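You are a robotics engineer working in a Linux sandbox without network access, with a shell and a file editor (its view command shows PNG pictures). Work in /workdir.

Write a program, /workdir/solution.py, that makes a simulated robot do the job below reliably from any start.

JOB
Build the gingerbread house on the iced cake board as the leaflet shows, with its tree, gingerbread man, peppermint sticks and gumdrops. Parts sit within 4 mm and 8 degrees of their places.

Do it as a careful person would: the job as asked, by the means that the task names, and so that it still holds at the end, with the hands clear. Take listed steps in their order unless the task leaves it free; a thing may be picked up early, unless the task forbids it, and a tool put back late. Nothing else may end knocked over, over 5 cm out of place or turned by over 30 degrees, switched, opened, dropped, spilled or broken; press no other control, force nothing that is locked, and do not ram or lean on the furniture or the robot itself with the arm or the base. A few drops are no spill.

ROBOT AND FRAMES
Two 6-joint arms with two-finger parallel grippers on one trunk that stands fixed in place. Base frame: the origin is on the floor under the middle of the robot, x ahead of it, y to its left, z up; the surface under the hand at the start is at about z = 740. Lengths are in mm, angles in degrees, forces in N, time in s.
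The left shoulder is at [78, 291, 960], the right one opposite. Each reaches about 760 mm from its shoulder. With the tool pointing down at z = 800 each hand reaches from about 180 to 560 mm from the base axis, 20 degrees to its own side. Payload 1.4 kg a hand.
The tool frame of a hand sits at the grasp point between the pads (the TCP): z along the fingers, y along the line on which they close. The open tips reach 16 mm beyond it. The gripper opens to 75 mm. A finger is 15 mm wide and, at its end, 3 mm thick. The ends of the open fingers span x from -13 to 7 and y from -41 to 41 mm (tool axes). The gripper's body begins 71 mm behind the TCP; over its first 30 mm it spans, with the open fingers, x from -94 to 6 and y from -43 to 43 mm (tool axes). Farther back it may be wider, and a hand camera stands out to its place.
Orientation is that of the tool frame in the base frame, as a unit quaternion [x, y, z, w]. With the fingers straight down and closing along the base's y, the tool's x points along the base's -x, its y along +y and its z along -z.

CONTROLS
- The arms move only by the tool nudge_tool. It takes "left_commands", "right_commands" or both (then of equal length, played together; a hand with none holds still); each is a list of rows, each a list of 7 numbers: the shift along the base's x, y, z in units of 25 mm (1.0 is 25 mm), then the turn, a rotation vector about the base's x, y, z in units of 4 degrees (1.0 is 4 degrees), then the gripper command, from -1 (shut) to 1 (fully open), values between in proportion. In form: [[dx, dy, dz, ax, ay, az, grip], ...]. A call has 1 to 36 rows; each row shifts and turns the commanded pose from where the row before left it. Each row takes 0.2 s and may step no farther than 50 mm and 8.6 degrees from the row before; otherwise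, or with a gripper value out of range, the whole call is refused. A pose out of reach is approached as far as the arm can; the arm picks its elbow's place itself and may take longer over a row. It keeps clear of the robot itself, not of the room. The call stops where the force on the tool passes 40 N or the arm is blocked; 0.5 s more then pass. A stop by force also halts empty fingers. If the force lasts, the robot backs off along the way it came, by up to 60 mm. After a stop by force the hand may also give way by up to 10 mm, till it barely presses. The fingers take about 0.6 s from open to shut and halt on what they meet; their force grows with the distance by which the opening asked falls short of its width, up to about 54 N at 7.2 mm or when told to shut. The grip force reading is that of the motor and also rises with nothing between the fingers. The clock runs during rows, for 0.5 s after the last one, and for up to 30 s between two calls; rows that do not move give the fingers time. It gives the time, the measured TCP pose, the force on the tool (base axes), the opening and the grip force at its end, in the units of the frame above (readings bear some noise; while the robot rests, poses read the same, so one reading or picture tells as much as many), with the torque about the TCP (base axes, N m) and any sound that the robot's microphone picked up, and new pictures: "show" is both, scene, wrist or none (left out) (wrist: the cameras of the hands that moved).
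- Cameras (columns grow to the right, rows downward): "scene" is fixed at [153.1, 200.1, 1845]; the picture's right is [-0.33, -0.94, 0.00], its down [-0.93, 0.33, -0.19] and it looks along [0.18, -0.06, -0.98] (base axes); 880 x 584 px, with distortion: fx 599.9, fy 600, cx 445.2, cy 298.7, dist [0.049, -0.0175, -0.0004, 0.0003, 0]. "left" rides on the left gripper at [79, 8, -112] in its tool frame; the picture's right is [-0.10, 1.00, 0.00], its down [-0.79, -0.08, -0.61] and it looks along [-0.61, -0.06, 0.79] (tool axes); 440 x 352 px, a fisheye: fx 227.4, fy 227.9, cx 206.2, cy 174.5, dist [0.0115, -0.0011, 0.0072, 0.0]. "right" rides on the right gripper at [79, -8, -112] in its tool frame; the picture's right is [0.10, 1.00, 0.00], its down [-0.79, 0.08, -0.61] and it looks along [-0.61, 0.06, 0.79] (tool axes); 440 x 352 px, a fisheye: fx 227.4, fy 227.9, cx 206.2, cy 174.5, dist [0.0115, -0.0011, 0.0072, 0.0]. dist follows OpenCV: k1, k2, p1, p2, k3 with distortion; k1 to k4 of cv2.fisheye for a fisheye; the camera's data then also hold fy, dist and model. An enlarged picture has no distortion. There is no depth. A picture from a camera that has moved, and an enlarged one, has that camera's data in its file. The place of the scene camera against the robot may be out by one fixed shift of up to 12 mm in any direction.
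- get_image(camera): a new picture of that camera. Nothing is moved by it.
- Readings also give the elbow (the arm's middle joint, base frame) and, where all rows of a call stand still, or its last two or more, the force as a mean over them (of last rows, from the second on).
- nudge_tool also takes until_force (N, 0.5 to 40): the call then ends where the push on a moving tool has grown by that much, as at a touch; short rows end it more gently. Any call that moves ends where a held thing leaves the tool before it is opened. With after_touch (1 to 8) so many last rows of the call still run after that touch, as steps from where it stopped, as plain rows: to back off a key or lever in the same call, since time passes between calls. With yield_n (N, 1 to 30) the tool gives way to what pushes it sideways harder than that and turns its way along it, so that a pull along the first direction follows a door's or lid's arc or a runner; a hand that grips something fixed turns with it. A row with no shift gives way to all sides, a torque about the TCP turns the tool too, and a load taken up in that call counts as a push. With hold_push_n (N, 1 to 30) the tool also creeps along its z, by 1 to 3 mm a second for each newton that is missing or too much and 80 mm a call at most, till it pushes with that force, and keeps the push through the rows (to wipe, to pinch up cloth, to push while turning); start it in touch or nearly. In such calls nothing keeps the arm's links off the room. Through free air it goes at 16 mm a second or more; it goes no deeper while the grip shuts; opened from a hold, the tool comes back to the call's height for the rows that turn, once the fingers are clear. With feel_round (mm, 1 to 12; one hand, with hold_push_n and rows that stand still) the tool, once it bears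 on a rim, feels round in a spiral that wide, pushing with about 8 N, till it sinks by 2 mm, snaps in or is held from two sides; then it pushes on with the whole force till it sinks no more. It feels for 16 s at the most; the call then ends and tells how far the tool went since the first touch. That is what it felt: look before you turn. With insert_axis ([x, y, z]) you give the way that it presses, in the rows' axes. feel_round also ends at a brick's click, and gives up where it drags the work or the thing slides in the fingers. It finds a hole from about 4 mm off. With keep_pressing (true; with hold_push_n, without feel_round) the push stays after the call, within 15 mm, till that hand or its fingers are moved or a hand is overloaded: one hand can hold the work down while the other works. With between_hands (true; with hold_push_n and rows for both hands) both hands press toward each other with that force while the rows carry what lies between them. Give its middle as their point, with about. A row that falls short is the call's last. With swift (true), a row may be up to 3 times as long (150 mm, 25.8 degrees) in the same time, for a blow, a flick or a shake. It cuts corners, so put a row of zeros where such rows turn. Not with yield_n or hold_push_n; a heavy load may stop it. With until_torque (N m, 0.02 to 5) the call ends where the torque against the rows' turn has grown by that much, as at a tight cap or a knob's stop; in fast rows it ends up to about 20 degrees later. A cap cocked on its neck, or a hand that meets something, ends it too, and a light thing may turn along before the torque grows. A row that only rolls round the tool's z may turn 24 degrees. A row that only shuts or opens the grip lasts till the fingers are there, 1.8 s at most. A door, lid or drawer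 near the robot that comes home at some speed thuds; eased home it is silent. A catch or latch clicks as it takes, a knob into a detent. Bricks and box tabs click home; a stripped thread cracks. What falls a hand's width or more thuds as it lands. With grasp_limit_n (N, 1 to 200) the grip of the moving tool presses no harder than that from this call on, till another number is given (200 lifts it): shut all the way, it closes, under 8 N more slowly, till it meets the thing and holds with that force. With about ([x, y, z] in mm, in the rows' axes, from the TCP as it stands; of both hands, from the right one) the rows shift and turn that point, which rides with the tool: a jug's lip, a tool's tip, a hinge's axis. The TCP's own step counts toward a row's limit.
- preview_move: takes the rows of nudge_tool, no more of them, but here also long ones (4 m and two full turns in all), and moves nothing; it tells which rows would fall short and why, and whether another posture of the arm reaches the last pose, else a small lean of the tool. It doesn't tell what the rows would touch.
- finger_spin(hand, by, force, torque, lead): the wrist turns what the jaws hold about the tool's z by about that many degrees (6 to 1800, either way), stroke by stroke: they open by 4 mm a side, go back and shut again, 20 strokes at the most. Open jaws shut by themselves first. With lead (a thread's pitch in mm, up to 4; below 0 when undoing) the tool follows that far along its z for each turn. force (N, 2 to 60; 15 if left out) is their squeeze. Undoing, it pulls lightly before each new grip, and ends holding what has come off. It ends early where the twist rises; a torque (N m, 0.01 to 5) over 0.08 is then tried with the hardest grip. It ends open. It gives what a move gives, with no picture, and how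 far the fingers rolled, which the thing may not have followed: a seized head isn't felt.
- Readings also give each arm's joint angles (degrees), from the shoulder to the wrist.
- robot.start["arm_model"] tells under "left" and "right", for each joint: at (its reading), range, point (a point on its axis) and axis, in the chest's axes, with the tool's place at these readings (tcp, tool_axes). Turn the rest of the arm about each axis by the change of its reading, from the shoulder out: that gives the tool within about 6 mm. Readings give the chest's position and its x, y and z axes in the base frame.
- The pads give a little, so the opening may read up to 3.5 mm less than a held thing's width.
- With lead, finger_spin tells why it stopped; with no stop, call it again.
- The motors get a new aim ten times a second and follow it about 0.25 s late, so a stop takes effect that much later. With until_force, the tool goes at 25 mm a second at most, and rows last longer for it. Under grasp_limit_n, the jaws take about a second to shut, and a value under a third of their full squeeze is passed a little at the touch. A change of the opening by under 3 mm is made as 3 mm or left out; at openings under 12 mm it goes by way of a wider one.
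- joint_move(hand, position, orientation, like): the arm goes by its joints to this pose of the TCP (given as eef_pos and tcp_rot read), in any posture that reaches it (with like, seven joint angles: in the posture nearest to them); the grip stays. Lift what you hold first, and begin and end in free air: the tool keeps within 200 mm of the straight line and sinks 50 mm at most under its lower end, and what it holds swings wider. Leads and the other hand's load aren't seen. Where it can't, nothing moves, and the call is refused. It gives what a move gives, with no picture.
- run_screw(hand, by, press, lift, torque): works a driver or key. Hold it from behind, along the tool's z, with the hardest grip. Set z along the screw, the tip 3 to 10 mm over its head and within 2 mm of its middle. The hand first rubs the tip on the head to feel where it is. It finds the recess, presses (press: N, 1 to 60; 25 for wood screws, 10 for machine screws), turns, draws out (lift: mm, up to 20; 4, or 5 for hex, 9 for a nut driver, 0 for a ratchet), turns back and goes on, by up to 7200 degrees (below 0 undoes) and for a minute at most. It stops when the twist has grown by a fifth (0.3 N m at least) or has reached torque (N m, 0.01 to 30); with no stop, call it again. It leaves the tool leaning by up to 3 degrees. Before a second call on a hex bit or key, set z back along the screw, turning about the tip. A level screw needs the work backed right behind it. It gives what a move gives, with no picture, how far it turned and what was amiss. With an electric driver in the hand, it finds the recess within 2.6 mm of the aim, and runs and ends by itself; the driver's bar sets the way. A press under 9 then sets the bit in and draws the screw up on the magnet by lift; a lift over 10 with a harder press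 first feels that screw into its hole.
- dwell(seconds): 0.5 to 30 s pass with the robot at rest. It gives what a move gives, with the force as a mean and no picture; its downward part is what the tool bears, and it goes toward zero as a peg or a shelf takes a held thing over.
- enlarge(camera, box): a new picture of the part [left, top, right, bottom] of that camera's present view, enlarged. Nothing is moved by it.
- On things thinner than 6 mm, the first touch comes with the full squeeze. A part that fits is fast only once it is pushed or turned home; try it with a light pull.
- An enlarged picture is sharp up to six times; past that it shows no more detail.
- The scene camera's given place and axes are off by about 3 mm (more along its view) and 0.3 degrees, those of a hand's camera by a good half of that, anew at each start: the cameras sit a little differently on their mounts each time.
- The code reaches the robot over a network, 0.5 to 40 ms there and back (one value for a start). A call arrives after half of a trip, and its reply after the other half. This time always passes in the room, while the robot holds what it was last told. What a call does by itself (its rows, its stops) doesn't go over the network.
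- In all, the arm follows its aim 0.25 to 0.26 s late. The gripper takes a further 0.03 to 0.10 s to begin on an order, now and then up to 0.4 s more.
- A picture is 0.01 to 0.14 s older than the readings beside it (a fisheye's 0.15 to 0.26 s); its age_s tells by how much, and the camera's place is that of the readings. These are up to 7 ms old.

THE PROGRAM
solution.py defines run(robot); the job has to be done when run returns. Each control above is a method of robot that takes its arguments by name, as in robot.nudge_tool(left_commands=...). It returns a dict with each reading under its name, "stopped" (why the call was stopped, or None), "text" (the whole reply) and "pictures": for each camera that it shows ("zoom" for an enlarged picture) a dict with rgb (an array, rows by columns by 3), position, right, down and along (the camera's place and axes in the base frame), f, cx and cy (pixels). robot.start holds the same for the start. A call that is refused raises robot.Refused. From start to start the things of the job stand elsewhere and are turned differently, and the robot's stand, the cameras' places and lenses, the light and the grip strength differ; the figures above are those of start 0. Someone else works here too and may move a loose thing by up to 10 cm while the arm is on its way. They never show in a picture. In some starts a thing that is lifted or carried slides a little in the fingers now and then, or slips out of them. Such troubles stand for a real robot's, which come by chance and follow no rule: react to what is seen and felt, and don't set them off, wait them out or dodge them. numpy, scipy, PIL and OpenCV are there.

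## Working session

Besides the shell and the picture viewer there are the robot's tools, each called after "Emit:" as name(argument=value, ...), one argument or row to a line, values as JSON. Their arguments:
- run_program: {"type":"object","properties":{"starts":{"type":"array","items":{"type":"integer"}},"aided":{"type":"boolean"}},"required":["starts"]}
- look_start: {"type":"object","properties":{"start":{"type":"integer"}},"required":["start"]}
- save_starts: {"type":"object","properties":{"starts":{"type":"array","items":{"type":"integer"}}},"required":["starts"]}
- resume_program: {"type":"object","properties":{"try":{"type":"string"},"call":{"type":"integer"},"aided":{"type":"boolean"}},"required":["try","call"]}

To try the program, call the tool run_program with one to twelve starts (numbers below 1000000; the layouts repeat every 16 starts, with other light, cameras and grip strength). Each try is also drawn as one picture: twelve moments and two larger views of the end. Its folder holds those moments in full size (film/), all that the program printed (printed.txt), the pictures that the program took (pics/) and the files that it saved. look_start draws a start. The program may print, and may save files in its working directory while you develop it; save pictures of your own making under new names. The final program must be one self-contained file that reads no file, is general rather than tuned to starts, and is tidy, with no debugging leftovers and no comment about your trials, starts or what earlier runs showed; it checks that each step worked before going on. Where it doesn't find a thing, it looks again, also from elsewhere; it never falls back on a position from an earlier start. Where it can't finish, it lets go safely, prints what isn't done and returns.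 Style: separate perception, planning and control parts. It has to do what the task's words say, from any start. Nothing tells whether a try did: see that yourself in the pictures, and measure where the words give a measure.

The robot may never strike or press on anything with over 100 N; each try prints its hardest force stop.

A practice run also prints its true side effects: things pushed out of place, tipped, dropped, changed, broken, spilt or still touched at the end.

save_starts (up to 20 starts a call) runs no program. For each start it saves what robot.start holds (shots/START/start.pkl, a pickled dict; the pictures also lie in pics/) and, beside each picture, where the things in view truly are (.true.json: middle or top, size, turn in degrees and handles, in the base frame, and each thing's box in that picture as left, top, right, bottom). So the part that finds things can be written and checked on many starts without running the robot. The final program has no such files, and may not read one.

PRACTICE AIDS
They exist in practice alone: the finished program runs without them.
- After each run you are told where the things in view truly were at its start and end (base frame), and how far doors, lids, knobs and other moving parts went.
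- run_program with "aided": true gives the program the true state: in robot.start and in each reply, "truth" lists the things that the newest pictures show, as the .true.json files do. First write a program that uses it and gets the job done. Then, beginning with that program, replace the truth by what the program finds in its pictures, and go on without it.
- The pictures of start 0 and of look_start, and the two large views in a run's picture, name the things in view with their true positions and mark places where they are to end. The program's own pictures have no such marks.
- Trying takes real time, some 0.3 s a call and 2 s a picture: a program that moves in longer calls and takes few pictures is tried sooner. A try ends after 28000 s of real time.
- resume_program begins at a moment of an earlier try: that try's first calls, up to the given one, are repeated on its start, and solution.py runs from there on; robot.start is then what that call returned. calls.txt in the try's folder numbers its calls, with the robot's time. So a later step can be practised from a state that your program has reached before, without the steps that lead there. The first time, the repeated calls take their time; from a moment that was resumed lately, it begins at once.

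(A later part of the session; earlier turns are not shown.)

```bash
cd /workdir/dev; cat src/d_vision.py src/e_search.py src/f_kinematics.py
```

```text
from c_hand import *

# ======================================================================================
# Perception: pictures, and fitting the outlines of known shapes to them
# ======================================================================================


class Body:
    """A frame whose pose is estimated, relative to its parent; it may carry a mesh."""

    def __init__(self, name, local, mesh=None, parent=None):
        self.name, self.local, self.mesh, self.parent = name, local, mesh, parent

    @property
    def world(self):
        return self.parent.world @ self.local if self.parent else self.local

    def chain(self):
        return [self] + (self.parent.chain() if self.parent else [])

    def attach(self, parent):
        self.local = inverse(parent.world) @ self.world if parent else self.world
        self.parent = parent


class View:
    """One picture, as chroma, with its lens and the Body of the camera that took it."""

    def __init__(self, picture, camera):
        self.camera = camera
        self.rgb = np.asarray(picture["rgb"])
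        self.size = np.array(self.rgb.shape[1::-1])
        self.f = np.array([picture["f"], picture.get("fy", picture["f"])])
        self.centre = np.array([picture["cx"], picture["cy"]])
        self.model, self.dist = picture.get("model"), picture.get("dist")
        logs = np.log(cv2.GaussianBlur(self.rgb.astype(np.float32), (0, 0), 0.8) + DARK_LEVEL)
        self.chroma = np.dstack([logs[..., 0] - logs[..., 1], logs[..., 1] - logs[..., 2], logs.mean(axis=2)])

    def pixels(self, points):
        """Where points in the camera's frame show; nan for those behind it."""
        xy = points[..., :2] / np.where(points[..., 2:] > 1e-3, points[..., 2:], np.nan)
        r = np.maximum(np.linalg.norm(xy, axis=-1, keepdims=True), 1e-9)
        if self.model == "fisheye":
            angle = np.arctan(r)
            xy = xy / r * angle * np.polyval([*self.dist[::-1], 1], angle ** 2)
        return xy * self.f + self.centre

    def holds(self, pixels, border=2):
        inside = np.all((pixels > border) & (pixels < self.size - 1 - border), axis=-1)
        if self.model == "fisheye":
            inside &= np.linalg.norm(pixels - self.centre, axis=-1) < FISHEYE_RADIUS
        return inside

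    def sample(self, pixels, image=None):
        grid = np.nan_to_num(pixels, nan=-9.0).astype(np.float32)
        return cv2.remap(self.chroma if image is None else image, grid, None, cv2.INTER_LINEAR,
                         borderMode=cv2.BORDER_REPLICATE)

    def ray(self, pixels):
        """The inverse of pixels, as unit rays."""
        xy = (pixels - self.centre) / self.f
        if self.model != "fisheye":
            return unit(np.concatenate([xy, np.ones_like(xy[..., :1])], axis=-1))
        angle = np.linalg.norm(xy, axis=-1, keepdims=True)
        angle /= np.polyval([*self.dist[::-1], 1], angle ** 2)
        return np.concatenate([unit(xy) * np.sin(angle), np.cos(angle)], axis=-1)


class Sight:
    """Casts rays from a camera at a set of bodies."""

    def __init__(self, camera, bodies):
        to_camera = inverse(camera.world)
        t = np.concatenate([apply(to_camera @ b.world, b.mesh.triangles) for b in bodies])
        material = np.concatenate([b.mesh.material for b in bodies])
        owner = np.concatenate([np.full(len(b.mesh.material), i) for i, b in enumerate(bodies)])
        normal = np.cross(t[:, 1] - t[:, 0], t[:, 2] - t[:, 0])
        level = np.sum(normal * t[:, 0], axis=1)
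        front = (level < -1e-6) & (t[:, :, 2].max(axis=1) > 0)
        t, self.normal, self.level = t[front], normal[front], level[front]
        self.material, self.owner = material[front], owner[front]
        self.walls = [np.cross(t[:, k], t[:, k - 1]).astype(np.float32) for k in range(3)]

    def cast(self, rays):
        """Distance, material and body index of what each unit ray meets first."""
        narrow = rays.astype(np.float32)
        hit = narrow @ self.walls[0].T >= 0
        for wall in self.walls[1:]:
            hit &= narrow @ wall.T >= 0
        ray, face = np.nonzero(hit)
        depth = self.level[face] / np.sum(self.normal[face] * rays[ray], axis=1)
        order = np.argsort(-depth)
        distance, material, owner = np.full(len(rays), 1e5), np.full(len(rays), TABLE), np.full(len(rays), -1)
        ray, face = ray[order], face[order]
        distance[ray], material[ray], owner[ray] = depth[order], self.material[face], self.owner[face]
        return distance, material, owner


class Outline:
    """Points on the visible outline of one body in one view, and the edges found for them."""

    def __init__(self, view, body, sight, coarse):
        self.view, self.body, mesh = view, body, body.mesh
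        T = inverse(view.camera.world) @ body.world
        eye = inverse(T)[:3, 3]
        facing = np.sum(mesh.sides * (eye - mesh.ends[:, :1]), axis=2) > 0
        edges = np.nonzero(facing[:, 0] != facing[:, 1])[0]
        a, b = apply(T, mesh.ends[edges, 0]), apply(T, mesh.ends[edges, 1])
        length = np.linalg.norm(unit(a) - unit(b), axis=1) * view.f[0] / (7 if coarse else 5)
        marks = np.arange(0.5, length.sum())
        k = np.searchsorted(np.cumsum(length), marks)
        part = ((np.cumsum(length)[k] - marks) / length[k])[:, None]
        points = a[k] * part + b[k] * (1 - part)
        inside = view.holds(view.pixels(points), 4)
        points, k = points[inside], k[inside]
        out = unit(np.cross(points, (b - a)[k]))
        out *= np.sign(np.sum(out * (mesh.sides[edges[k]].sum(axis=1) @ T[:3, :3].T), axis=1))[:, None]
        rays, reach, pixel = unit(points), np.linalg.norm(points, axis=1), 1 / view.f[0]
        free = sight.cast(unit(rays + 0.3 * pixel * out))[0] > reach - 1.5
        _, within, _ = sight.cast(unit(rays - 2 * pixel * out))
        _, beyond, _ = sight.cast(unit(rays + 3 * pixel * out))
        step = CHROMA[within] - CHROMA[beyond]
        keep = free & (within == mesh.edge_material[edges[k]]) & TRACKED[within] & (beyond != UNSURE)
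        keep &= (np.linalg.norm(step, axis=1) > (LEAST_COARSE_STEP if coarse else LEAST_STEP)) & (coarse | (within != ICING))
        self.points, self.step = apply(inverse(T), points[keep]), step[keep]
        self.rays, self.out = rays[keep], out[keep]
        self.planes, self.weight = self.out, np.zeros(len(self.out))

    def search(self, reach):
        """Looks across each point, up to reach pixels, for the expected step in colour."""
        if not len(self.points):
            return
        pixel, width = 1 / self.view.f[0], 3
        offsets = np.arange(-reach - width, reach + width + 1.0)
        rays = self.rays[:, None] + offsets[None, :, None] * pixel * self.out[:, None]
        along = np.cross(self.rays, self.out)[:, None] * pixel
        colour = sum(self.view.sample(self.view.pixels(rays + s * along)) for s in (-1.5, 0, 1.5)) / 3
        profile = np.einsum("ntc,nc->nt", colour, self.step / np.sum(self.step ** 2, axis=1, keepdims=True))
        kernel = np.r_[0.7, 1, 0.8, 0, -0.8, -1, -0.7][None] / 2.5
        drop = cv2.filter2D(profile, -1, kernel)[:, width:-width]
        offsets = offsets[width:-width]
        peak = (drop[:, 1:-1] >= drop[:, :-2]) & (drop[:, 1:-1] > drop[:, 2:])
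        merit = peak * np.minimum(drop[:, 1:-1], 0.6) * np.exp(-0.5 * (offsets[1:-1] / reach) ** 2)
        n, best = np.arange(len(drop)), merit.argmax(axis=1) + 1
        before, at, after = drop[n, best - 1], drop[n, best], drop[n, best + 1]
        found = offsets[best] + np.clip((before - after) / (2 * (before - 2 * at + after) - 1e-9), -0.5, 0.5)
        self.planes = self.out - (found * pixel)[:, None] * self.rays
        self.weight = np.clip((at - 0.15) / 0.25, 0, 1) * (merit[n, best - 1] > 0)

    def misses(self):
        """How far (pixels) each point lies outside the edge found for it."""
        points = apply(inverse(self.view.camera.world) @ self.body.world, self.points)
        return np.sum(self.planes * unit(points), axis=1) * self.view.f[0]

    def slopes(self, frame):
        """Change of the misses with a small motion of the body in the given frame's axes."""
        camera = self.view.camera.world
        points = apply(self.body.world, self.points)
        scale = self.view.f[0] / np.linalg.norm(points - camera[:3, 3], axis=1)
        normals = self.planes @ camera[:3, :3].T @ frame[:3, :3]
        return np.c_[normals, np.cross(apply(inverse(frame), points), normals)] * scale[:, None]


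class Fit:
    """Adjusts the poses of the free bodies till the outlines of the watched ones match the views.

    free maps a Body to the spread (mm and degrees, in its own axes) of its present pose.
    """

    def __init__(self, views, watched, others, free, reaches=(12, 6, 3)):
        self.free = list(free)
        self.start = [b.local.copy() for b in self.free]
        spread = np.concatenate([np.r_[s[:3], np.radians(s[3:])] for s in map(np.array, free.values())])
        self.prior = np.diag(1 / np.maximum(spread, 1e-6) ** 2)
        bodies = [b for b in dict.fromkeys([*watched, *others]) if b.mesh]
        for reach in reaches:
            sights = {camera: Sight(camera, bodies) for camera in {v.camera for v in views}}
            self.outlines = [Outline(v, b, sights[v.camera], reach > 6) for v in views for b in watched]
            self.outlines = [o for o in self.outlines if len(o.points)]
            for outline in self.outlines:
                outline.search(reach)
            for scale in np.maximum(np.array([0.6, 0.35, 0.2, 0.15]) * reach, 0.8):
                self._step(scale)

    def _step(self, scale):
        offset = np.concatenate([pose_twist(inverse(T) @ b.local) for T, b in zip(self.start, self.free)])
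        self.information, pull = self.prior.copy(), self.prior @ offset
        for outline in self.outlines:
            miss = outline.misses()
            weight = outline.weight / (1 + (miss / scale) ** 2) ** 2 / EDGE_NOISE ** 2
            slopes = np.zeros((len(miss), len(offset)))
            for i, body in enumerate(self.free):
                sign = (body in outline.body.chain()) - (body in outline.view.camera.chain())
                if sign:
                    slopes[:, 6 * i:6 * i + 6] = sign * outline.slopes(body.world)
            self.information += slopes.T @ (slopes * weight[:, None])
            pull += slopes.T @ (weight * miss)
        for body, change in zip(self.free, -np.linalg.solve(self.information, pull).reshape(-1, 6)):
            body.local = body.local @ twist_pose(change)

    def covariance(self, body):
        i = 6 * self.free.index(body)
        return np.linalg.inv(self.information)[i:i + 6, i:i + 6]

    def support(self, body, camera=None, tolerance=1.8):
        """How many outline points of the body lie on an edge, and their share of all its points."""
        chosen = [o for o in self.outlines if o.body is body and camera in (None, o.view.camera)]
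        good = sum(int(np.sum((o.weight > 0.3) & (np.abs(o.misses()) < tolerance))) for o in chosen)
        return good, good / max(sum(len(o.points) for o in chosen), 1)
from d_vision import *

# ======================================================================================
# Perception: finding things on the table by their colours
# ======================================================================================

WORK_AREA = np.array([(165, -600), (730, 640)])
CELL, LAYER = 4.0, 8.0


class Snapshot:
    """A view, fixed in the world, that tells how well each pixel suits each material."""

    def __init__(self, view, tint, hand_parts):
        self.view, self.to_camera = view, inverse(view.camera.world)
        coarse = np.stack(np.meshgrid(*(np.arange(2, n, 4.0) for n in view.size)), axis=-1)
        owner = Sight(view.camera, hand_parts).cast(view.ray(coarse.reshape(-1, 2)))[2]
        free = cv2.erode(np.float32(owner < 0).reshape(coarse.shape[:2]), np.ones((3, 3)))
        self.free = cv2.resize(free, tuple(map(int, view.size)), interpolation=cv2.INTER_NEAREST)
        self.colour = view.chroma[..., :2] - tint

    def sample(self, points):
        """The colour at each point of the world, and whether it is in sight."""
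        pixels = self.view.pixels(apply(self.to_camera, points))
        return self.view.sample(pixels, self.colour), self.view.holds(pixels) * self.view.sample(pixels, self.free)


def table_tint(snapshots):
    """The commonest colour on the near part of the table."""
    points = np.stack(np.meshgrid(np.arange(240, 480, 6.0), np.arange(-480, 560, 6.0), TABLE_Z), axis=-1)[:, :, 0]
    colours = np.vstack([colour[seen > 0.5] for colour, seen in (s.sample(points) for s in snapshots)])
    tint = np.median(colours, axis=0)
    for reach in (0.1, 0.06, 0.04):
        tint = np.median(colours[np.linalg.norm(colours - tint, axis=1) < reach], axis=0)
    return tint


def likeness(colour, material):
    """From 0 to 1: how well colours suit a material."""
    own = CHROMA[material, :2]
    along, across = colour @ own / (own @ own), colour @ (own[1], -own[0]) / (own @ own)
    width = 0.3 * np.clip(along, 0.5, 1.5)
    return np.clip(2 * along - 0.5, 0, 1) * np.clip(2.2 - 0.8 * along, 0, 1) * np.exp(-0.5 * (across / width) ** 2)


@lru_cache(maxsize=None)
def colour_marks(mesh):
    """(material, points) for each colour that a shape shows from above, the chief one first; and points round it."""
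    points, normals, materials = surface(mesh, 4.0)
    above = Sight(Body("above", shift(z=2000) @ turn(X, 180)), [Body("shape", np.eye(4), mesh)])
    rays = (points + 0.3 * normals) * (1, -1, -1) + (0, 0, 2000)
    shown = (normals[:, 2] > -0.3) & (above.cast(unit(rays))[0] > np.linalg.norm(rays, axis=1) - 45)
    low, high = points.min(axis=0) - 8, points.max(axis=0) + 8
    corners = np.array([(x, y, low[2] + 8) for x, y in (low[:2], (high[0], low[1]), high[:2], (low[0], high[1]))])
    around = np.linspace(corners, np.roll(corners, 1, axis=0), 10, endpoint=False).reshape(-1, 3)
    shares = np.bincount(materials[shown]) / shown.sum()
    order = np.random.default_rng(0).permutation(len(points))
    return [(m, points[order][(shown & (materials == m))[order]][:56])
            for m in np.argsort(-shares) if shares[m] > 0.04], around


class ColourField:
    """What a set of snapshots shows over an area of the table, layer by layer."""

    def __init__(self, snapshots, area=WORK_AREA, margin=190):
        self.snapshots, self.pad = snapshots, int(margin / CELL)
        self.x, self.y = (np.arange(a - self.pad * CELL, b + self.pad * CELL, CELL) for a, b in np.transpose(area))
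        self.layers, self.maps = {}, {}

    def _map(self, material, layer):
        """Summed likeness and the count of views, cell by cell, at one height."""
        if layer not in self.layers:
            points = np.stack(np.broadcast_arrays(self.x[:, None], self.y, TABLE_Z + layer * LAYER), axis=-1)
            self.layers[layer] = [snapshot.sample(points) for snapshot in self.snapshots]
        if (material, layer) not in self.maps:
            sums = sum(np.dstack([likeness(colour, material) * seen, seen]) for colour, seen in self.layers[layer])
            self.maps[material, layer] = cv2.GaussianBlur(np.float32(sums), (0, 0), 0.8)
        return self.maps[material, layer]

    def _share(self, material, points):
        """For a shape's origin at each cell: the mean likeness at its points."""
        rows, columns = len(self.x) - 2 * self.pad, len(self.y) - 2 * self.pad
        sums = np.zeros((rows, columns, 2), np.float32)
        for i, j, layer in np.round(points / (CELL, CELL, LAYER) + (self.pad, self.pad, 0)).astype(int):
            sums += self._map(material, layer)[i:i + rows, j:j + columns]
        return sums[..., 0] / np.maximum(sums[..., 1], 0.6 * len(points))

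    def candidates(self, mesh, height, yaws, count):
        """The best (score, pose) pairs for a shape that stands upright at that height."""
        marks, around = colour_marks(mesh)
        scores = []
        for yaw in yaws:
            T = shift(z=height - TABLE_Z) @ turn(Z, yaw)
            inside = np.prod([self._share(material, apply(T, points)) + 0.02 for material, points in marks], axis=0)
            scores.append(inside ** (1 / len(marks)) * (1 - self._share(marks[0][0], apply(T, around))))
        scores, found = np.array(scores), []
        for _ in range(count):
            k, i, j = np.unravel_index(scores.argmax(), scores.shape)
            found.append((float(scores[k, i, j]), shift(self.x[i + self.pad], self.y[j + self.pad], height) @ turn(Z, yaws[k])))
            alike = np.abs((np.array(yaws) - yaws[k] + 180) % 360 - 180) < 25
            scores[alike, max(i - 5, 0):i + 6, max(j - 5, 0):j + 6] = 0
        return found
from e_search import *

# ======================================================================================
# Kinematics
# ======================================================================================


def rotations(axis, angles):
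    c, s = np.cos(angles), np.sin(angles)
    i, j = (axis + 1) % 3, (axis + 2) % 3
    R = np.zeros(np.shape(angles) + (3, 3))
    R[..., axis, axis], R[..., i, i], R[..., j, j], R[..., j, i], R[..., i, j] = 1, c, c, s, -s
    return R


class Linkage:
    """One arm: a turning base, three pitch joints, a side joint and a roll. Angles in radians."""

    JOINTS = [0, 1, 3, 4, 5, 6]

    def __init__(self, start, hand):
        model = start["arm_model"][hand]
        self.side = 1.0 if hand == "left" else -1.0
        self.limits = np.radians(np.array(model["range"])[self.JOINTS])
        at = np.radians(np.array(model["at"])[self.JOINTS])
        points, axes = (np.array(model[k])[self.JOINTS] for k in ("point", "axis"))
        wrist = points[4] + axes[4] * ((points[5] - points[4]) @ axes[4])
        self.base = np.r_[points[0, :2], points[1, 2]] + np.round(start["chest position"])
        self.neck = np.linalg.norm((points[1] - points[0])[:2])
        self.lengths = np.linalg.norm(np.diff([*points[1:4], wrist], axis=0), axis=1)
        self.crook = at[1] + at[2] - np.arccos((points[3, 2] - points[2, 2]) / self.lengths[1])
        self.wrist_to_tcp = np.array(model["tool_axes"]) @ (np.array(model["tcp"]) - wrist)

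    def frames(self, q):
        """The shoulder, elbow, pitch and wrist points, and the pose of the tool, for one or many postures."""
        q = np.asarray(q, float)
        swing = rotations(2, -self.side * q[..., 0])
        pitches = q[..., 1], q[..., 1] + q[..., 2] - self.crook, q[..., 1:4].sum(axis=-1)
        points = [self.base + swing[..., 0] * self.neck]
        for length, pitch in zip(self.lengths, pitches):
            points.append(points[-1] + length * (swing @ rotations(1, pitch))[..., 2])
        R = swing @ rotations(1, pitches[2]) @ rotations(0, self.side * (np.pi / 2 - q[..., 4])) \
            @ rotations(2, -self.side * q[..., 5])
        T = np.zeros(q.shape[:-1] + (4, 4))
        T[..., :3, :3], T[..., :3, 3], T[..., 3, 3] = R, points[-1] + R @ self.wrist_to_tcp, 1
        return np.stack(points, axis=-2), T

    def tool(self, q):
        return self.frames(q)[1]

    def posture(self, T):
        """Joint angles for one or many tool poses, elbow up; nan where out of reach."""
        R = T[..., :3, :3]
        wrist = T[..., :3, 3] - R @ self.wrist_to_tcp - self.base
        heading = np.arctan2(wrist[..., 1], wrist[..., 0])
        local = rotations(2, -heading) @ R
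        pitch = np.arctan2(local[..., 0, 2], local[..., 2, 2]) % (2 * np.pi)
        lean = -np.arcsin(np.clip(local[..., 1, 2], -1, 1))
        roll = np.arctan2(local[..., 1, 0], local[..., 1, 1])
        upper, fore, last = self.lengths
        out = np.hypot(wrist[..., 0], wrist[..., 1]) - self.neck - last * np.sin(pitch)
        up = wrist[..., 2] - last * np.cos(pitch)
        cosine = (out ** 2 + up ** 2 - upper ** 2 - fore ** 2) / (2 * upper * fore)
        bend = np.arccos(np.where(np.abs(cosine) <= 1, cosine, np.nan))
        shoulder = np.arctan2(out, up) - np.arctan2(fore * np.sin(bend), upper + fore * np.cos(bend))
        elbow = bend + self.crook
        return np.stack([-self.side * heading, shoulder, elbow, pitch - shoulder - elbow,
                         np.pi / 2 - self.side * lean, -self.side * roll], axis=-1)

    def slopes(self, q):
        """The tool's pose, and its motion (in its own axes) with each joint."""
        T = self.tool(q + np.vstack([np.zeros(6), 1e-5 * np.eye(6)]))
        D = inverse(T[0]) @ T[1:]
        return T[0], np.c_[D[:, :3, 3], D[:, 2, 1], D[:, 0, 2], D[:, 1, 0]].T / 1e-5

    def nearest(self, T, q):
        """The posture near q that brings the tool to T, or as close to it as the arm reaches."""
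        exact = self.posture(T)
        if np.all(np.isfinite(exact)) and exact[2] - self.crook > 0.15:
            return exact
        scale = np.array([1, 1, 1, 200, 200, 200])
        for _ in range(6):
            now, J = self.slopes(q)
            J, miss = J * scale[:, None], pose_twist(inverse(now) @ T) * scale
            q = q + np.linalg.solve(J.T @ J + 400 * np.eye(6), J.T @ miss)
        return q
```

```bash
cd /workdir/dev; cat src/g_arm.py src/i_space.py; cat recorder.py replay.py truth.py fake.py dbg.py tools.py build.py py; cat /tmp/exp1.py
```

```text
from f_kinematics import *

# ======================================================================================
# Control: one arm with its hand and camera
# ======================================================================================

ROW_MM, ROW_DEGREES, MOST_ROWS = 25.0, 4.0, 36
TRAVEL_PACE, CAREFUL_PACE, FINE_PACE = 34.0, 12.0, 4.0
# Friction and play leave a joint short of its aim by the same amount only if it always comes from the same side.
USUAL_SIDES = np.array([1, 1, 1, -1, 1, 1])
RUN_UP = np.radians([0.9, 0.6, 1.2, 1.2, 1.8, 5.0])


class Interrupted(Exception):
    """The robot ended a move before its last row."""


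def pose_in(reading, hand):
    return pose(Rotation.from_quat(reading[hand + "_tcp_rot"]).as_matrix(), reading[hand + "_eef_pos"])


def camera_pose(picture):
    axes = np.array([picture["right"], picture["down"], picture["along"]]).T
    return pose(Rotation.from_matrix(axes).as_matrix(), picture["position"])


class Arm:
    """Keeps three postures apart: the one aimed at, the one read (aim + lag) and the true one (read + bias)."""

    def __init__(self, robot, hand):
        self.robot, self.hand, self.linkage = robot, hand, Linkage(robot.start, hand)
        picture = robot.start["pictures"][hand]
        self.aim = pose_in(robot.start, hand)
        self.tool = Body(hand + " hand", self.aim, PALM)
        self.camera = Body(hand + " camera", inverse(self.aim) @ camera_pose(picture), parent=self.tool)
        self.fingers = [Body("finger", np.eye(4), FINGERS[side], self.tool) for side in (1, -1)]
        self.lens = View(picture, self.camera)
        self.offsets, self.bias, self.lag = np.zeros((3, 6))
        self.opening, self.held = WIDEST, None
        self._note(robot.start)

    def _note(self, reading):
        joints = np.radians(np.array(reading[self.hand + "_joint angles"])[Linkage.JOINTS])
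        self.read = self.linkage.nearest(pose_in(reading, self.hand), joints)
        self.gap, self.squeeze = reading[self.hand + "_finger_gap"], reading[self.hand + "_finger_force"]
        for side, finger in zip((1, -1), self.fingers):
            finger.local = shift(y=side * self.gap / 2)
        self.set_bias(self.bias)

    def set_bias(self, bias):
        self.bias = bias
        self.tool.local = self.linkage.tool(self.posture)

    def adopt_tool_pose(self):
        """Takes the tool's pose, as pictures have corrected it, for the true one."""
        self.set_bias(self.linkage.nearest(self.tool.local, self.posture) - self.read)

    @property
    def posture(self):
        return self.read + self.bias

    @property
    def aimed(self):
        return self.linkage.nearest(self.aim, self.read)

    @property
    def limits(self):
        return self.linkage.limits + self.offsets[:, None]

    def _timed(self, postures, pace):
        """Tool poses, one for each row, along the postures: about pace mm apart, closer at both ends."""
        fine = np.vstack([np.linspace(a, b, 16, endpoint=False) for a, b in zip(postures, postures[1:])] + [postures[-1:]])
        T = self.linkage.tool(fine)
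        turns = Rotation.from_matrix(T[1:, :3, :3] @ T[:-1, :3, :3].transpose(0, 2, 1)).magnitude()
        steps = np.maximum(np.linalg.norm(np.diff(T[:, :3, 3], axis=0), axis=1), 270 * turns)
        way = np.r_[0, np.cumsum(steps + 1e-9)]
        count = int(np.ceil(way[-1] / pace + min(way[-1] / pace, 2.0)))
        speed = np.minimum(np.minimum(np.arange(count) + 1, count - np.arange(count)), 3)
        marks = np.cumsum(speed) / speed.sum() * way[-1]
        return list(self.linkage.tool(np.stack([np.interp(marks, way, joint) for joint in fine.T], axis=1)))

    def _send(self, poses, **options):
        for first in range(0, len(poses), MOST_ROWS):
            line = [self.aim, *poses[first:first + MOST_ROWS]]
            rows = [[*((b[:3, 3] - a[:3, 3]) / ROW_MM).tolist(),
                     *(np.degrees(rot_log(b @ inverse(a))) / ROW_DEGREES).tolist(), 2 * self.opening / WIDEST - 1]
                    for a, b in zip(line, line[1:])]
            reply = self.robot.nudge_tool(**{self.hand + "_commands": rows}, **options)
            self._note(reply)
            self.aim = line[-1]
            if reply["stopped"]:
                reached = pose_in(reply, self.hand)
                passed = [blend(a, b, share) for a, b in zip(line, line[1:]) for share in np.linspace(0, 1, 9)]
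                self.aim = min(passed, key=lambda T: np.dot(gap_between(T, reached), (1, 2)))
                raise Interrupted(reply["stopped"])

    def follow(self, *legs, **options):
        """Each leg is (true postures, pace); the arm pauses at the end of each."""
        poses, last = [], self.aimed
        for postures, pace in legs:
            aims = np.vstack([last, np.array(postures) - self.bias - self.lag])
            poses += self._timed(aims, pace)
            poses, last = poses + poses[-1:], aims[-1]
        self._send(poses, **options)

    def line(self, first, last):
        """True postures along the straight line between two tool poses."""
        postures = [self.linkage.nearest(first, self.posture)]
        for share in np.linspace(0, 1, int(gap_between(first, last)[0] / 10) + 2)[1:]:
            postures.append(self.linkage.nearest(blend(first, last, share), postures[-1]))
        return postures

    def run_up(self, posture, heading=-Z):
        """The posture from which to come to rest at this one, ready to move on along the heading."""
        rates = posture - self.linkage.nearest(shift(*(-8 * heading)) @ self.linkage.tool(posture), posture)
        return posture - rates - RUN_UP * np.where(np.abs(rates) > np.radians(0.12), np.sign(rates), USUAL_SIDES)

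    def settle(self, posture, heading=-Z, route=()):
        """Comes to rest at a true posture in free air, by way of the route and a run-up."""
        legs = [([*route, self.run_up(posture, heading)], TRAVEL_PACE), ([posture], 2 * FINE_PACE)]
        self.follow(*legs)
        self.lag = self.read - self.aimed

    def grip(self, opening, rows=3, **options):
        self.opening = float(opening)
        self._send([self.aim] * rows, **options)

    def picture(self, box=None):
        if box is None:
            return View(self.robot.get_image(camera=self.hand)["pictures"][self.hand], self.camera)
        return View(self.robot.enlarge(camera=self.hand, box=[int(v) for v in box])["pictures"]["zoom"], self.camera)
from g_arm import *

# ======================================================================================
# Planning: free space, routes and viewpoints
# ======================================================================================

MOUNT_LOW, MOUNT_HIGH = np.array([-80, -440, 790]), np.array([160, 440, 866])
BACKDROP_TOP = 1030.0
LIMIT_MARGIN = np.radians([3, 3, 14, 2.5, 4, 7])
FAR = 60.0
TUCKED = np.radians([0, -25, 100, 83, 90, 0])


def carried(T, points):
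    """Points of the tool's frame under each of many tool poses."""
    return points @ T[:, :3, :3].transpose(0, 2, 1) + T[:, None, :3, 3]


def arm_balls(arm, postures, gap):
    """Centres (for each posture) and radii of the balls that fill a hand and then the arm's links."""
    joints, T = arm.linkage.frames(postures)
    hand = hand_balls(gap)
    links = [np.linspace(joints[:, i], joints[:, i + 1], count, axis=1) for i, count in enumerate((8, 8, 3))]
    return np.concatenate([carried(T, hand[:, :3]), *links], axis=1), np.r_[hand[:, 3], np.full(19, 42.0)]


def within_limits(arm, postures):
    low, high = arm.limits.T
    with np.errstate(invalid="ignore"):
        return np.all((postures > low + LIMIT_MARGIN) & (postures < high - LIMIT_MARGIN), axis=-1)


class Space:
    """The room that one arm has among the things, the table, the backdrop and the robot itself."""

    def __init__(self, world, arm, without=()):
        self.world, self.arm = world, arm
        things = [b for b in world.things if b not in without and arm.tool not in b.chain()]
        self.tree = cKDTree(np.vstack([np.zeros(3), *(apply(b.world, surface(b.mesh, 4.0)[0]) for b in things)]))
        other = world.other(arm)
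        centres, radii = arm_balls(other, other.posture[None], other.gap)
        self.other_centres, self.other_radii = centres[0, radii > 10], radii[radii > 10] + 12
        self.other_tips = apply(other.tool.world, (0, 0, -5))

    def things_at(self, centres):
        return np.minimum(self.tree.query(centres, distance_upper_bound=FAR + 42)[0], centres[..., 2] - TABLE_Z)

    def room_at(self, centres):
        x, y, z = np.moveaxis(centres, -1, 0)
        backdrop = np.maximum(self.world.backdrop(y) - x, z - BACKDROP_TOP)
        mount = np.linalg.norm(np.maximum(np.maximum(MOUNT_LOW - centres, centres - MOUNT_HIGH), 0), axis=-1)
        return np.minimum(backdrop, mount)

    def robot_at(self, centres):
        apart = np.linalg.norm(centres[..., None, :] - self.other_centres, axis=-1) - self.other_radii
        return np.minimum(apart.min(axis=-1), np.linalg.norm(centres - self.other_tips, axis=-1) - 55)

    def clearance(self, postures, gap, load=None):
        """The least distance to anything, for each posture; load is points in the tool's frame."""
        postures = np.reshape(postures, (-1, 6))
        centres, radii = arm_balls(self.arm, postures, gap)
        hand, upper_arm = slice(0, -19), slice(-19, -11)
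        large = radii > 7
        trunk = np.concatenate([centres[:, upper_arm], np.tile(self.arm.linkage.base - 55 * Z, (len(centres), 1, 1))], 1)
        own = np.linalg.norm(centres[:, hand][:, large[hand], None] - trunk[:, None], axis=-1).min(axis=-1) - 42
        found = [self.things_at(centres) - radii, self.room_at(centres) - radii,
                 self.robot_at(centres[:, large]) - radii[large], own - radii[hand][large[hand]]]
        if load is not None:
            points = carried(self.arm.linkage.tool(postures), load)
            found += [self.things_at(points), self.room_at(points), self.robot_at(points[:, ::8])]
        return np.minimum(np.concatenate(found, axis=1).min(axis=1), FAR)

    def is_open(self, first, last, gap, load, margin):
        """Whether the joints can go straight from one posture to another; the ends may be tighter than the way."""
        count = int(np.max(np.abs(last - first) * (550, 550, 450, 300, 200, 130)) / 10) + 2
        postures = np.linspace(first, last, count)
        tips = self.arm.linkage.tool(postures)[:, :3, 3]
        found = self.clearance(postures, gap, load)
        ends = [found[i] - 2 + 0.25 * np.linalg.norm(tips - tips[i], axis=1) for i in (0, -1)]
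        return bool(np.all(found >= np.minimum(margin, np.minimum(*ends))))

    def route(self, first, last, gap, load=None, margin=22.0):
        """Postures to pass between two postures, or None; it rises over things, or draws the arm in."""
        def escapes(posture):
            T = self.arm.linkage.tool(posture)
            raised = [self.arm.linkage.posture(shift(z=h) @ T) for h in (35, 80, 130)]
            raised += [posture - np.radians([0, a, b, 0, 0, 0]) for a, b in ((8, 0), (16, 0), (20, -8), (28, 0))]
            tucked = np.r_[posture[0], TUCKED[1:4], posture[4:]]
            ways = [[]] + [[q] for q in raised if within_limits(self.arm, q)]
            return ways + [way + [tucked] for way in ways]

        @lru_cache(maxsize=None)
        def open_leg(a, b):
            return self.is_open(np.array(a), np.array(b), gap, load, margin)

        ways = [[first, *a, *b[::-1], last] for a in escapes(first) for b in escapes(last)]
        for way in sorted(ways, key=lambda w: np.sum(np.abs(np.diff(w, axis=0))[:, :4].max(axis=1) + 0.1)):
            stops = way[1:-1]
            if np.all(self.clearance(stops, gap, load) >= margin) if stops else True:
                if all(open_leg(tuple(a), tuple(b)) for a, b in zip(way, way[1:])):
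                    return stops
        return None


def viewpoints(arm, target, distances, elevations, rolls=(0,), row=80):
    """Postures, with their camera poses, that show the target in the clear upper half of the picture."""
    heading = np.degrees(np.arctan2(*(target - arm.linkage.base)[1::-1]))
    aside = turn(X, np.degrees((row - arm.lens.centre[1]) / arm.lens.f[1]))
    cameras = np.array([shift(*target) @ turn(Z, heading + azimuth + 90) @ turn(X, 90 + elevation) @ turn(Z, roll)
                        @ shift(z=-distance) @ aside for azimuth, elevation, distance, roll
                        in product(range(-120, 121, 20), elevations, distances, rolls)])
    postures = arm.linkage.posture(cameras @ inverse(arm.camera.local))
    good = within_limits(arm, postures)
    return postures[good], cameras[good]


# ---------------- development only ----------------
import pickle as _pickle, sys as _sys, traceback as _tb, time as _time
class _Recorder:
    def __init__(s, robot):
        s._r, s.start, s.Refused, s.n = robot, robot.start, robot.Refused, 0
        s._f = open('calls.pkl', 'wb'); s._dump('start', {}, robot.start); s.clock = 0; s.truth = robot.start.get('truth')
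    def _dump(s, name, args, reply):
        light = dict(reply)
        if 'pictures' in light: light['pictures'] = {k: {a: b for a, b in p.items() if a != 'rgb'} for k, p in light['pictures'].items()}
        _pickle.dump((s.n, name, args, light), s._f); s._f.flush()
    def __getattr__(s, name):
        def call(**args):
            s.n += 1
            reply = getattr(s._r, name)(**args); s._dump(name, args, reply); s.clock = reply.get('clock', s.clock)
            if reply.get('truth'): s.truth = reply['truth']
            return reply
        return call
_LOG = None; _ROBOT = None
def log(*a):
    print(f'[{_ROBOT.n} {_ROBOT.clock:.0f}s]', *a, file=_LOG, flush=True)
_run = run
def run(robot):
    global _LOG, _ROBOT
    np.set_printoptions(suppress=True, precision=2, linewidth=200)
    _ROBOT = _Recorder(robot); _LOG = open('log.txt', 'w')
    try: _run(_ROBOT)
    except Exception:
        _tb.print_exc(file=_LOG); _LOG.flush(); raise
import sys; sys.path.insert(0,'/workdir/dev')
import pickle,cv2,glob,os,numpy as np
def calls(run):
    d=glob.glob(f'/workdir/runs/{run}')[0]; out=[]
    with open(d+'/calls.pkl','rb') as f:
        while True:
            try: out.append(pickle.load(f))
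            except (EOFError,pickle.UnpicklingError): break
    files=sorted((f for f in os.listdir(d+'/pics') if f.endswith('.png') and not f.startswith('000_')),key=lambda f:int(f.split('_')[0])); i=0
    for n,name,args,r in out:
        for k,p in (r.get('pictures') or {}).items():
            if n==0: p['file']=f'000_{k}.png'
            else: p['file']=files[i]; assert k in files[i]; i+=1
    return d,out
def full(d,c):
    n,name,args,r=c; r=dict(r)
    if r.get('pictures'): r['pictures']={k:dict(p,rgb=cv2.imread(f'{d}/pics/'+p['file'])[...,::-1].copy()) for k,p in r['pictures'].items()}
    return r
class End(BaseException): pass
class Replay:
    """gives the recorded replies in order, whatever is asked"""
    class Refused(Exception): pass
    def __init__(s,run,until=None):
        s.d,s.c=calls(run); s.start=full(s.d,s.c[0]); s.i=0; s.until=until or len(s.c)-1
    def __getattr__(s,name):
        def call(**a):
            s.i+=1
            if s.i>s.until: raise End()
            if s.c[s.i][1]!=name: print('replay diverges at',s.i,name,s.c[s.i][1]); raise End()
            return full(s.d,s.c[s.i])
        return call
from dbg import *
NAMES={1:'wall',5:'wall',2:'doorway gable',6:'window gable',3:'lower tree half',7:'upper tree half',9:'door',10:'man',4:'roof',8:'roof',11:'chimney',14:'red gumdrop',15:'green gumdrop'}
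def layout(s):
    return json.load(open(f'/workdir/shots/{s%16}/pics/000_scene.true.json'))['things']
def truth_world(t):
    Pz=lambda x: shift(*x['centre'][:2],x['foot_top_z'][0])@turn(Z,x['yaw'])
    B={}
    def mk(name,kind,T,parent=None):
        b=Body(name,T,SHAPES[kind],parent); b.kind=kind; B[name]=b; return b
    mk('board','board',shift(0,0,BOARD_THICKNESS)@Pz(t[0]))
    for r,ids in (('wide rack',(1,5,2,6)),('narrow rack',(9,10,3,7))):
        c=np.array([t[i]['centre'][:2] for i in ids]); d=c[3]-c[0]
        R=mk(r,r,shift(*c.mean(0),740)@turn(Z,np.degrees(np.arctan2(d[1],d[0]))-90))
        for i,y in zip(ids,RACK_SLOTS): mk(NAMES[i]+(' 2' if i==5 else ''),NAMES[i],shift(0,y,8),R)
    for i in (4,8,11,14,15): mk(NAMES[i]+(' 2' if i==8 else ''),NAMES[i],Pz(t[i]))
    H=mk('stick holder','stick holder',shift(*(np.array(t[12]['centre'][:2])+t[13]['centre'][:2])/2,740)@turn(Z,t[12]['yaw']))
    mk('stick','stick',shift(-20,0,4),H); mk('stick 2','stick',shift(20,0,4),H)
    return B
"""a kinematic stand-in for the robot, to check planning code offline"""
import sys; sys.path.insert(0,'/workdir/dev')
import pickle,numpy as np,importlib.util,os
from scipy.spatial.transform import Rotation as Rot
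def load(path='/workdir/solution.py'):
    sp=importlib.util.spec_from_file_location('sol',path); m=importlib.util.module_from_spec(sp); sp.loader.exec_module(m); return m
class Fake:
    class Refused(Exception): pass
    def __init__(s,n):
        import json
        s.start=pickle.load(open(f'/workdir/shots/{n}/start.pkl','rb')); s.r=dict(s.start); s.start['truth']=json.load(open(f'/workdir/shots/{n}/pics/000_scene.true.json'))['things']
    def nudge_tool(s,**k):
        for h in ('left','right'):
            rows=k.get(h+'_commands',[]); assert len(rows)<=36
            for r in rows:
                assert np.linalg.norm(r[:3])<=2 and np.linalg.norm(r[3:6])<=2.15,r
                s.r[h+'_eef_pos']=np.array(s.r[h+'_eef_pos'])+25*np.array(r[:3]); s.r[h+'_tcp_rot']=(Rot.from_rotvec(np.radians(4*np.array(r[3:6])))*Rot.from_quat(s.r[h+'_tcp_rot'])).as_quat()
                s.r[h+'_finger_gap']=(r[6]+1)*37.5; s.r['clock']+=.2
        s.r['clock']+=.5; return dict(s.r,pictures={})
    def get_image(s,camera): return {'pictures':s.start['pictures']}
    def enlarge(s,camera,box): return {'pictures':{'zoom':s.start['pictures'][camera]}}
if __name__=='__main__':
    os.chdir('/tmp'); load().run(Fake(int(sys.argv[1]))); print(open('log.txt').read())
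import sys; sys.path.insert(0,'/workdir/dev/src')
from tools import *
from d_vision import *
def cam_pose(p): return pose(Rotation.from_matrix(np.array([p['right'],p['down'],p['along']]).T).as_matrix(),p['position'])
def draw(fit,view,gain=1.6,s=2):
    im=np.clip(bgr(view.rgb)*gain,0,255).astype('u1'); im=cv2.resize(im,None,fx=s,fy=s,interpolation=cv2.INTER_CUBIC)
    for o in fit.outlines:
        if o.view is not view: continue
        px=view.pixels(apply(inverse(view.camera.world)@o.body.world,o.points)); m=o.misses()
        for p,mi,w in zip(px,m,o.weight):
            if np.isfinite(p).all():
                cv2.circle(im,tuple(np.round(((p+0.5)*s-0.5)*16).astype(int)),int(12*s),(0,255,0) if w>0.3 and abs(mi)<1.8 else (0,0,255),-1,cv2.LINE_AA,4)
    return im
import numpy as np, cv2, pickle, glob, json
def bgr(p): return cv2.cvtColor(p['rgb'] if isinstance(p,dict) else p,cv2.COLOR_RGB2BGR)
def grid(ims,n,size=None,out='/tmp/v.png'):
    if size is None: size=ims[0].shape[1::-1]
    def fit(i):
        s=min(size[0]/i.shape[1],size[1]/i.shape[0]); j=cv2.resize(i,(int(i.shape[1]*s),int(i.shape[0]*s)),interpolation=cv2.INTER_AREA) if s!=1 else i
        o=np.zeros((size[1],size[0],3),np.uint8); o[:j.shape[0],:j.shape[1]]=j; return o
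    ims=[fit(i) for i in ims]
    while len(ims)%n: ims.append(ims[0]*0)
    cv2.imwrite(out,np.vstack([np.hstack(ims[i:i+n]) for i in range(0,len(ims),n)]))
def rectify(z,O,U,V,ur,vr,s=4,gain=1.5,gridstep=10):
    us=np.arange(ur[0],ur[1],1/s); vs=np.arange(vr[1],vr[0],-1/s)
    P=np.array(O)+us[None,:,None]*np.array(U)+vs[:,None,None]*np.array(V)-z['position']
    x=P@z['right']/(P@z['along'])*z['f']+z['cx']; y=P@z['down']/(P@z['along'])*z['f']+z['cy']
    im=cv2.remap(bgr(z),x.astype('f4'),y.astype('f4'),cv2.INTER_CUBIC)
    im=np.clip(im*gain,0,255).astype('u1'); g=im.copy()
    if gridstep:
      for u in range(int(np.ceil(ur[0]/gridstep))*gridstep,int(ur[1]),gridstep):
        c=int(round((u-ur[0])*s)); cv2.line(g,(c,0),(c,g.shape[0]),(255,255,0) if u%50 else (0,0,255),1)
        if u%20==0 or s>5: cv2.putText(im,str(u),(c-8,10),0,0.38,(255,255,255),1); cv2.putText(g,str(u),(c-8,10),0,0.38,(255,255,255),1)
      for v in range(int(np.ceil(vr[0]/gridstep))*gridstep,int(vr[1]),gridstep):
        c=int(round((vr[1]-v)*s)); cv2.line(g,(0,c),(g.shape[1],c),(255,255,0) if v%50 else (0,0,255),1)
        if v%20==0 or s>5: cv2.putText(im,str(v),(0,c+4),0,0.38,(255,255,255),1); cv2.putText(g,str(v),(0,c+4),0,0.38,(255,255,255),1)
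    return cv2.addWeighted(im,0.7,g,0.3,0)
"""build.py [final | extra.py]: joins src/*.py into /workdir/solution.py"""
import sys,glob,re
arg=sys.argv[1] if len(sys.argv)>1 else ''
parts=[]
for f in sorted(glob.glob('/workdir/dev/src/?_*.py')):
    s=open(f).read(); s=re.sub(r'^from [a-z]_\w+ import \*\n+','',s,flags=re.M); parts.append(s.strip('\n'))
s='\n\n\n'.join(parts)+'\n'
if arg=='final':
    s=re.sub(r'^\s*log\(.*\n','',s,flags=re.M); s=re.sub(r'^.*# DEV\n','',s,flags=re.M)
else:
    if arg: s+='\n\n'+open(arg).read()
    s+=open('/workdir/dev/recorder.py').read()
open('/workdir/solution.py','w').write(s); compile(s,'solution.py','exec'); print(len(s.splitlines()),'lines')
#!/bin/bash
PYTHONPATH=/workdir/dev:/workdir/dev/src:$PYTHONPATH OMP_NUM_THREADS=1 OPENBLAS_NUM_THREADS=1 exec python "$@"
class W0:
    def __init__(s,arms): s.arms=arms; s.things=[]
    def other(s,a): return s.arms[1-s.arms.index(a)]
    def backdrop(s,y): return 0*y+580.
def spread_out(P,count):
    w=np.array([1,1,1,1,1,.6]); chosen=[int(np.argmin(np.linalg.norm((P-P.mean(0))*w,axis=1)))]
    while len(chosen)<count: chosen.append(int(np.argmax(np.min([np.linalg.norm((P-P[i])*w,axis=1) for i in chosen],axis=0))))
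    out=[chosen.pop(0)]
    while chosen:
        k=min(chosen,key=lambda i:np.abs((P[i]-P[out[-1]])*w).max()); chosen.remove(k); out.append(k)
    return P[out]
def run(robot):
    arms=[Arm(robot,h) for h in ('left','right')]; W=W0(arms)
    t=robot.start['truth']; t=t['things'] if isinstance(t,dict) else t
    b=[x for x in t if 'board' in x['name']][0]; Tb=shift(*b['centre'][:2],752)@turn(Z,b['yaw'])
    W.things=[Body('b',np.eye(4),block((170,-600,740),(700,600,860),TABLE))]
    def go(a,q):
        r=Space(W,a).route(a.posture,a.run_up(q),a.gap); log('route',None if r is None else len(r),np.degrees(q))
        if r is None: return False
        a.settle(q,route=r); return True
    for a in arms: go(a,TUCKED+np.radians([-25,0,0,0,0,0]))
    for a in arms:
        for q in ([-25,-25,100,83],[15,-25,100,83],[55,-25,100,83],[55,-20,112,83],[15,-20,112,83],[-25,-20,112,83]):
            go(a,np.radians(q+[90,0])); log('survey',a.hand); a.picture(); a.picture([20,0,230,190]); a.picture([190,0,400,190])
    for a in arms:
        P,C=viewpoints(a,Tb[:3,3],(230,290,350,410),(45,55,65,75,85),(-40,-20,0,20,40))
        ok=Space(W,a).clearance(P,75)>35; P=P[ok]; log('candidates',len(P))
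        for q in spread_out(P,9):
            if go(a,q):
                log('calib',a.hand); a.picture(); a.picture([96,0,316,180])
        go(a,TUCKED+np.radians([-25,0,0,0,0,0]))
    if b['centre'][0]>560:
        a=arms[0]; a.grip(70); P=apply(Tb,[-69,12,0]); 
        T=shift(*P)@turn(Z,b['yaw']+90)@turn(Y,-22)@np.diag([-1.,1,-1,1])@shift(z=-16)
        W.things=[]; W.backdrop=lambda y:0*y+700.
        q=a.linkage.posture(shift(z=40)@T); go(a,q); a.picture()
        try: a.follow((a.line(a.tool.world,shift(z=-25)@T),FINE_PACE),until_force=5)
        except Interrupted as e: log(e)
        a.picture(); log(a.tool.world[:3,3],T[:3,3])
        a.grip(0); log('gap',a.gap); a.picture()
        T=a.tool.world; T2=shift(-120,0,0)@T; T2[:3,:3]=turn(Z,35)[:3,:3]@T[:3,:3]
        try: a.follow((a.line(T,T2),8.))
        except Interrupted as e: log(e)
        log(a.tool.world[:3,3],T2[:3,3]); a.picture(); a.grip(60); T=a.tool.world; a.follow((a.line(T,shift(z=80)@T),20.)); a.picture()
```

View /workdir/start0/pics/000_scene.png

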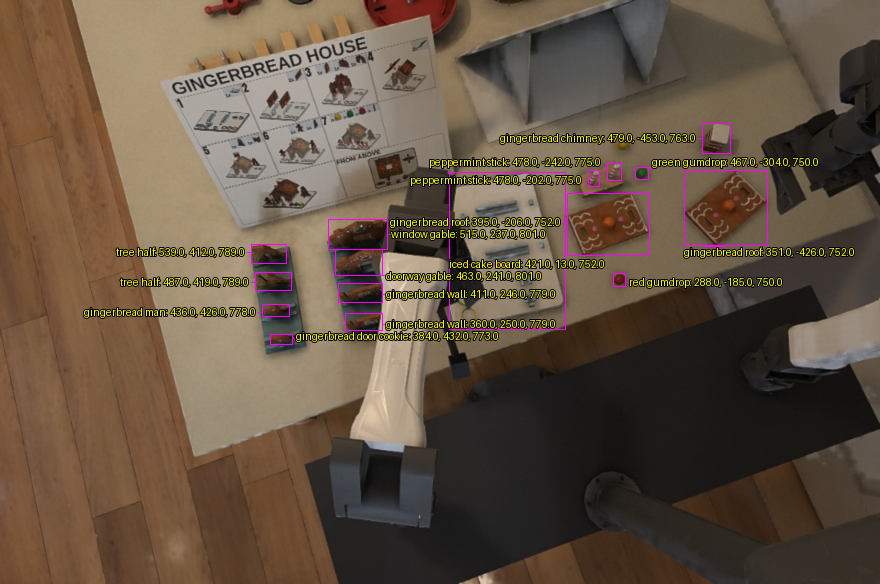

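```bash
cd /workdir; ls; ls runs; ls /tmp/*.py /tmp/*.png | head -80; ls runs/010_start1 runs/010_start1/pics | head -30
```

```text
dev
pics
runs
shots
solution.py
start0
002_start0
003_start6
004_start0
005_start13
005_start5
005_start6
006_start1
007_start0
007_start2
007_start9
008_start14
008_start3
009_start0
010_start1
010_start10
010_start13
010_start4
010_start6
010_start7
/tmp/a.py
/tmp/b.py
/tmp/c.py
/tmp/e1.py
/tmp/e2.py
/tmp/e2b.py
/tmp/e3.py
/tmp/e4.py
/tmp/exp1.py
/tmp/g0.png
/tmp/g1.png
/tmp/t1.py
/tmp/t2.py
/tmp/t3.py
/tmp/t4.py
/tmp/t5.py
/tmp/t6.py
/tmp/t7.py
/tmp/v.png
runs/010_start1:
calls.pkl
calls.txt
film
film.png
log.txt
pics
printed.txt
solution.py

runs/010_start1/pics:
000_left.json
000_left.png
000_right.json
000_right.png
000_scene.json
000_scene.png
006_left.json
006_left.png
007_zoom.json
007_zoom.png
008_zoom.json
008_zoom.png
010_left.json
010_left.png
011_zoom.json
011_zoom.png
012_zoom.json
012_zoom.png
015_left.json
```

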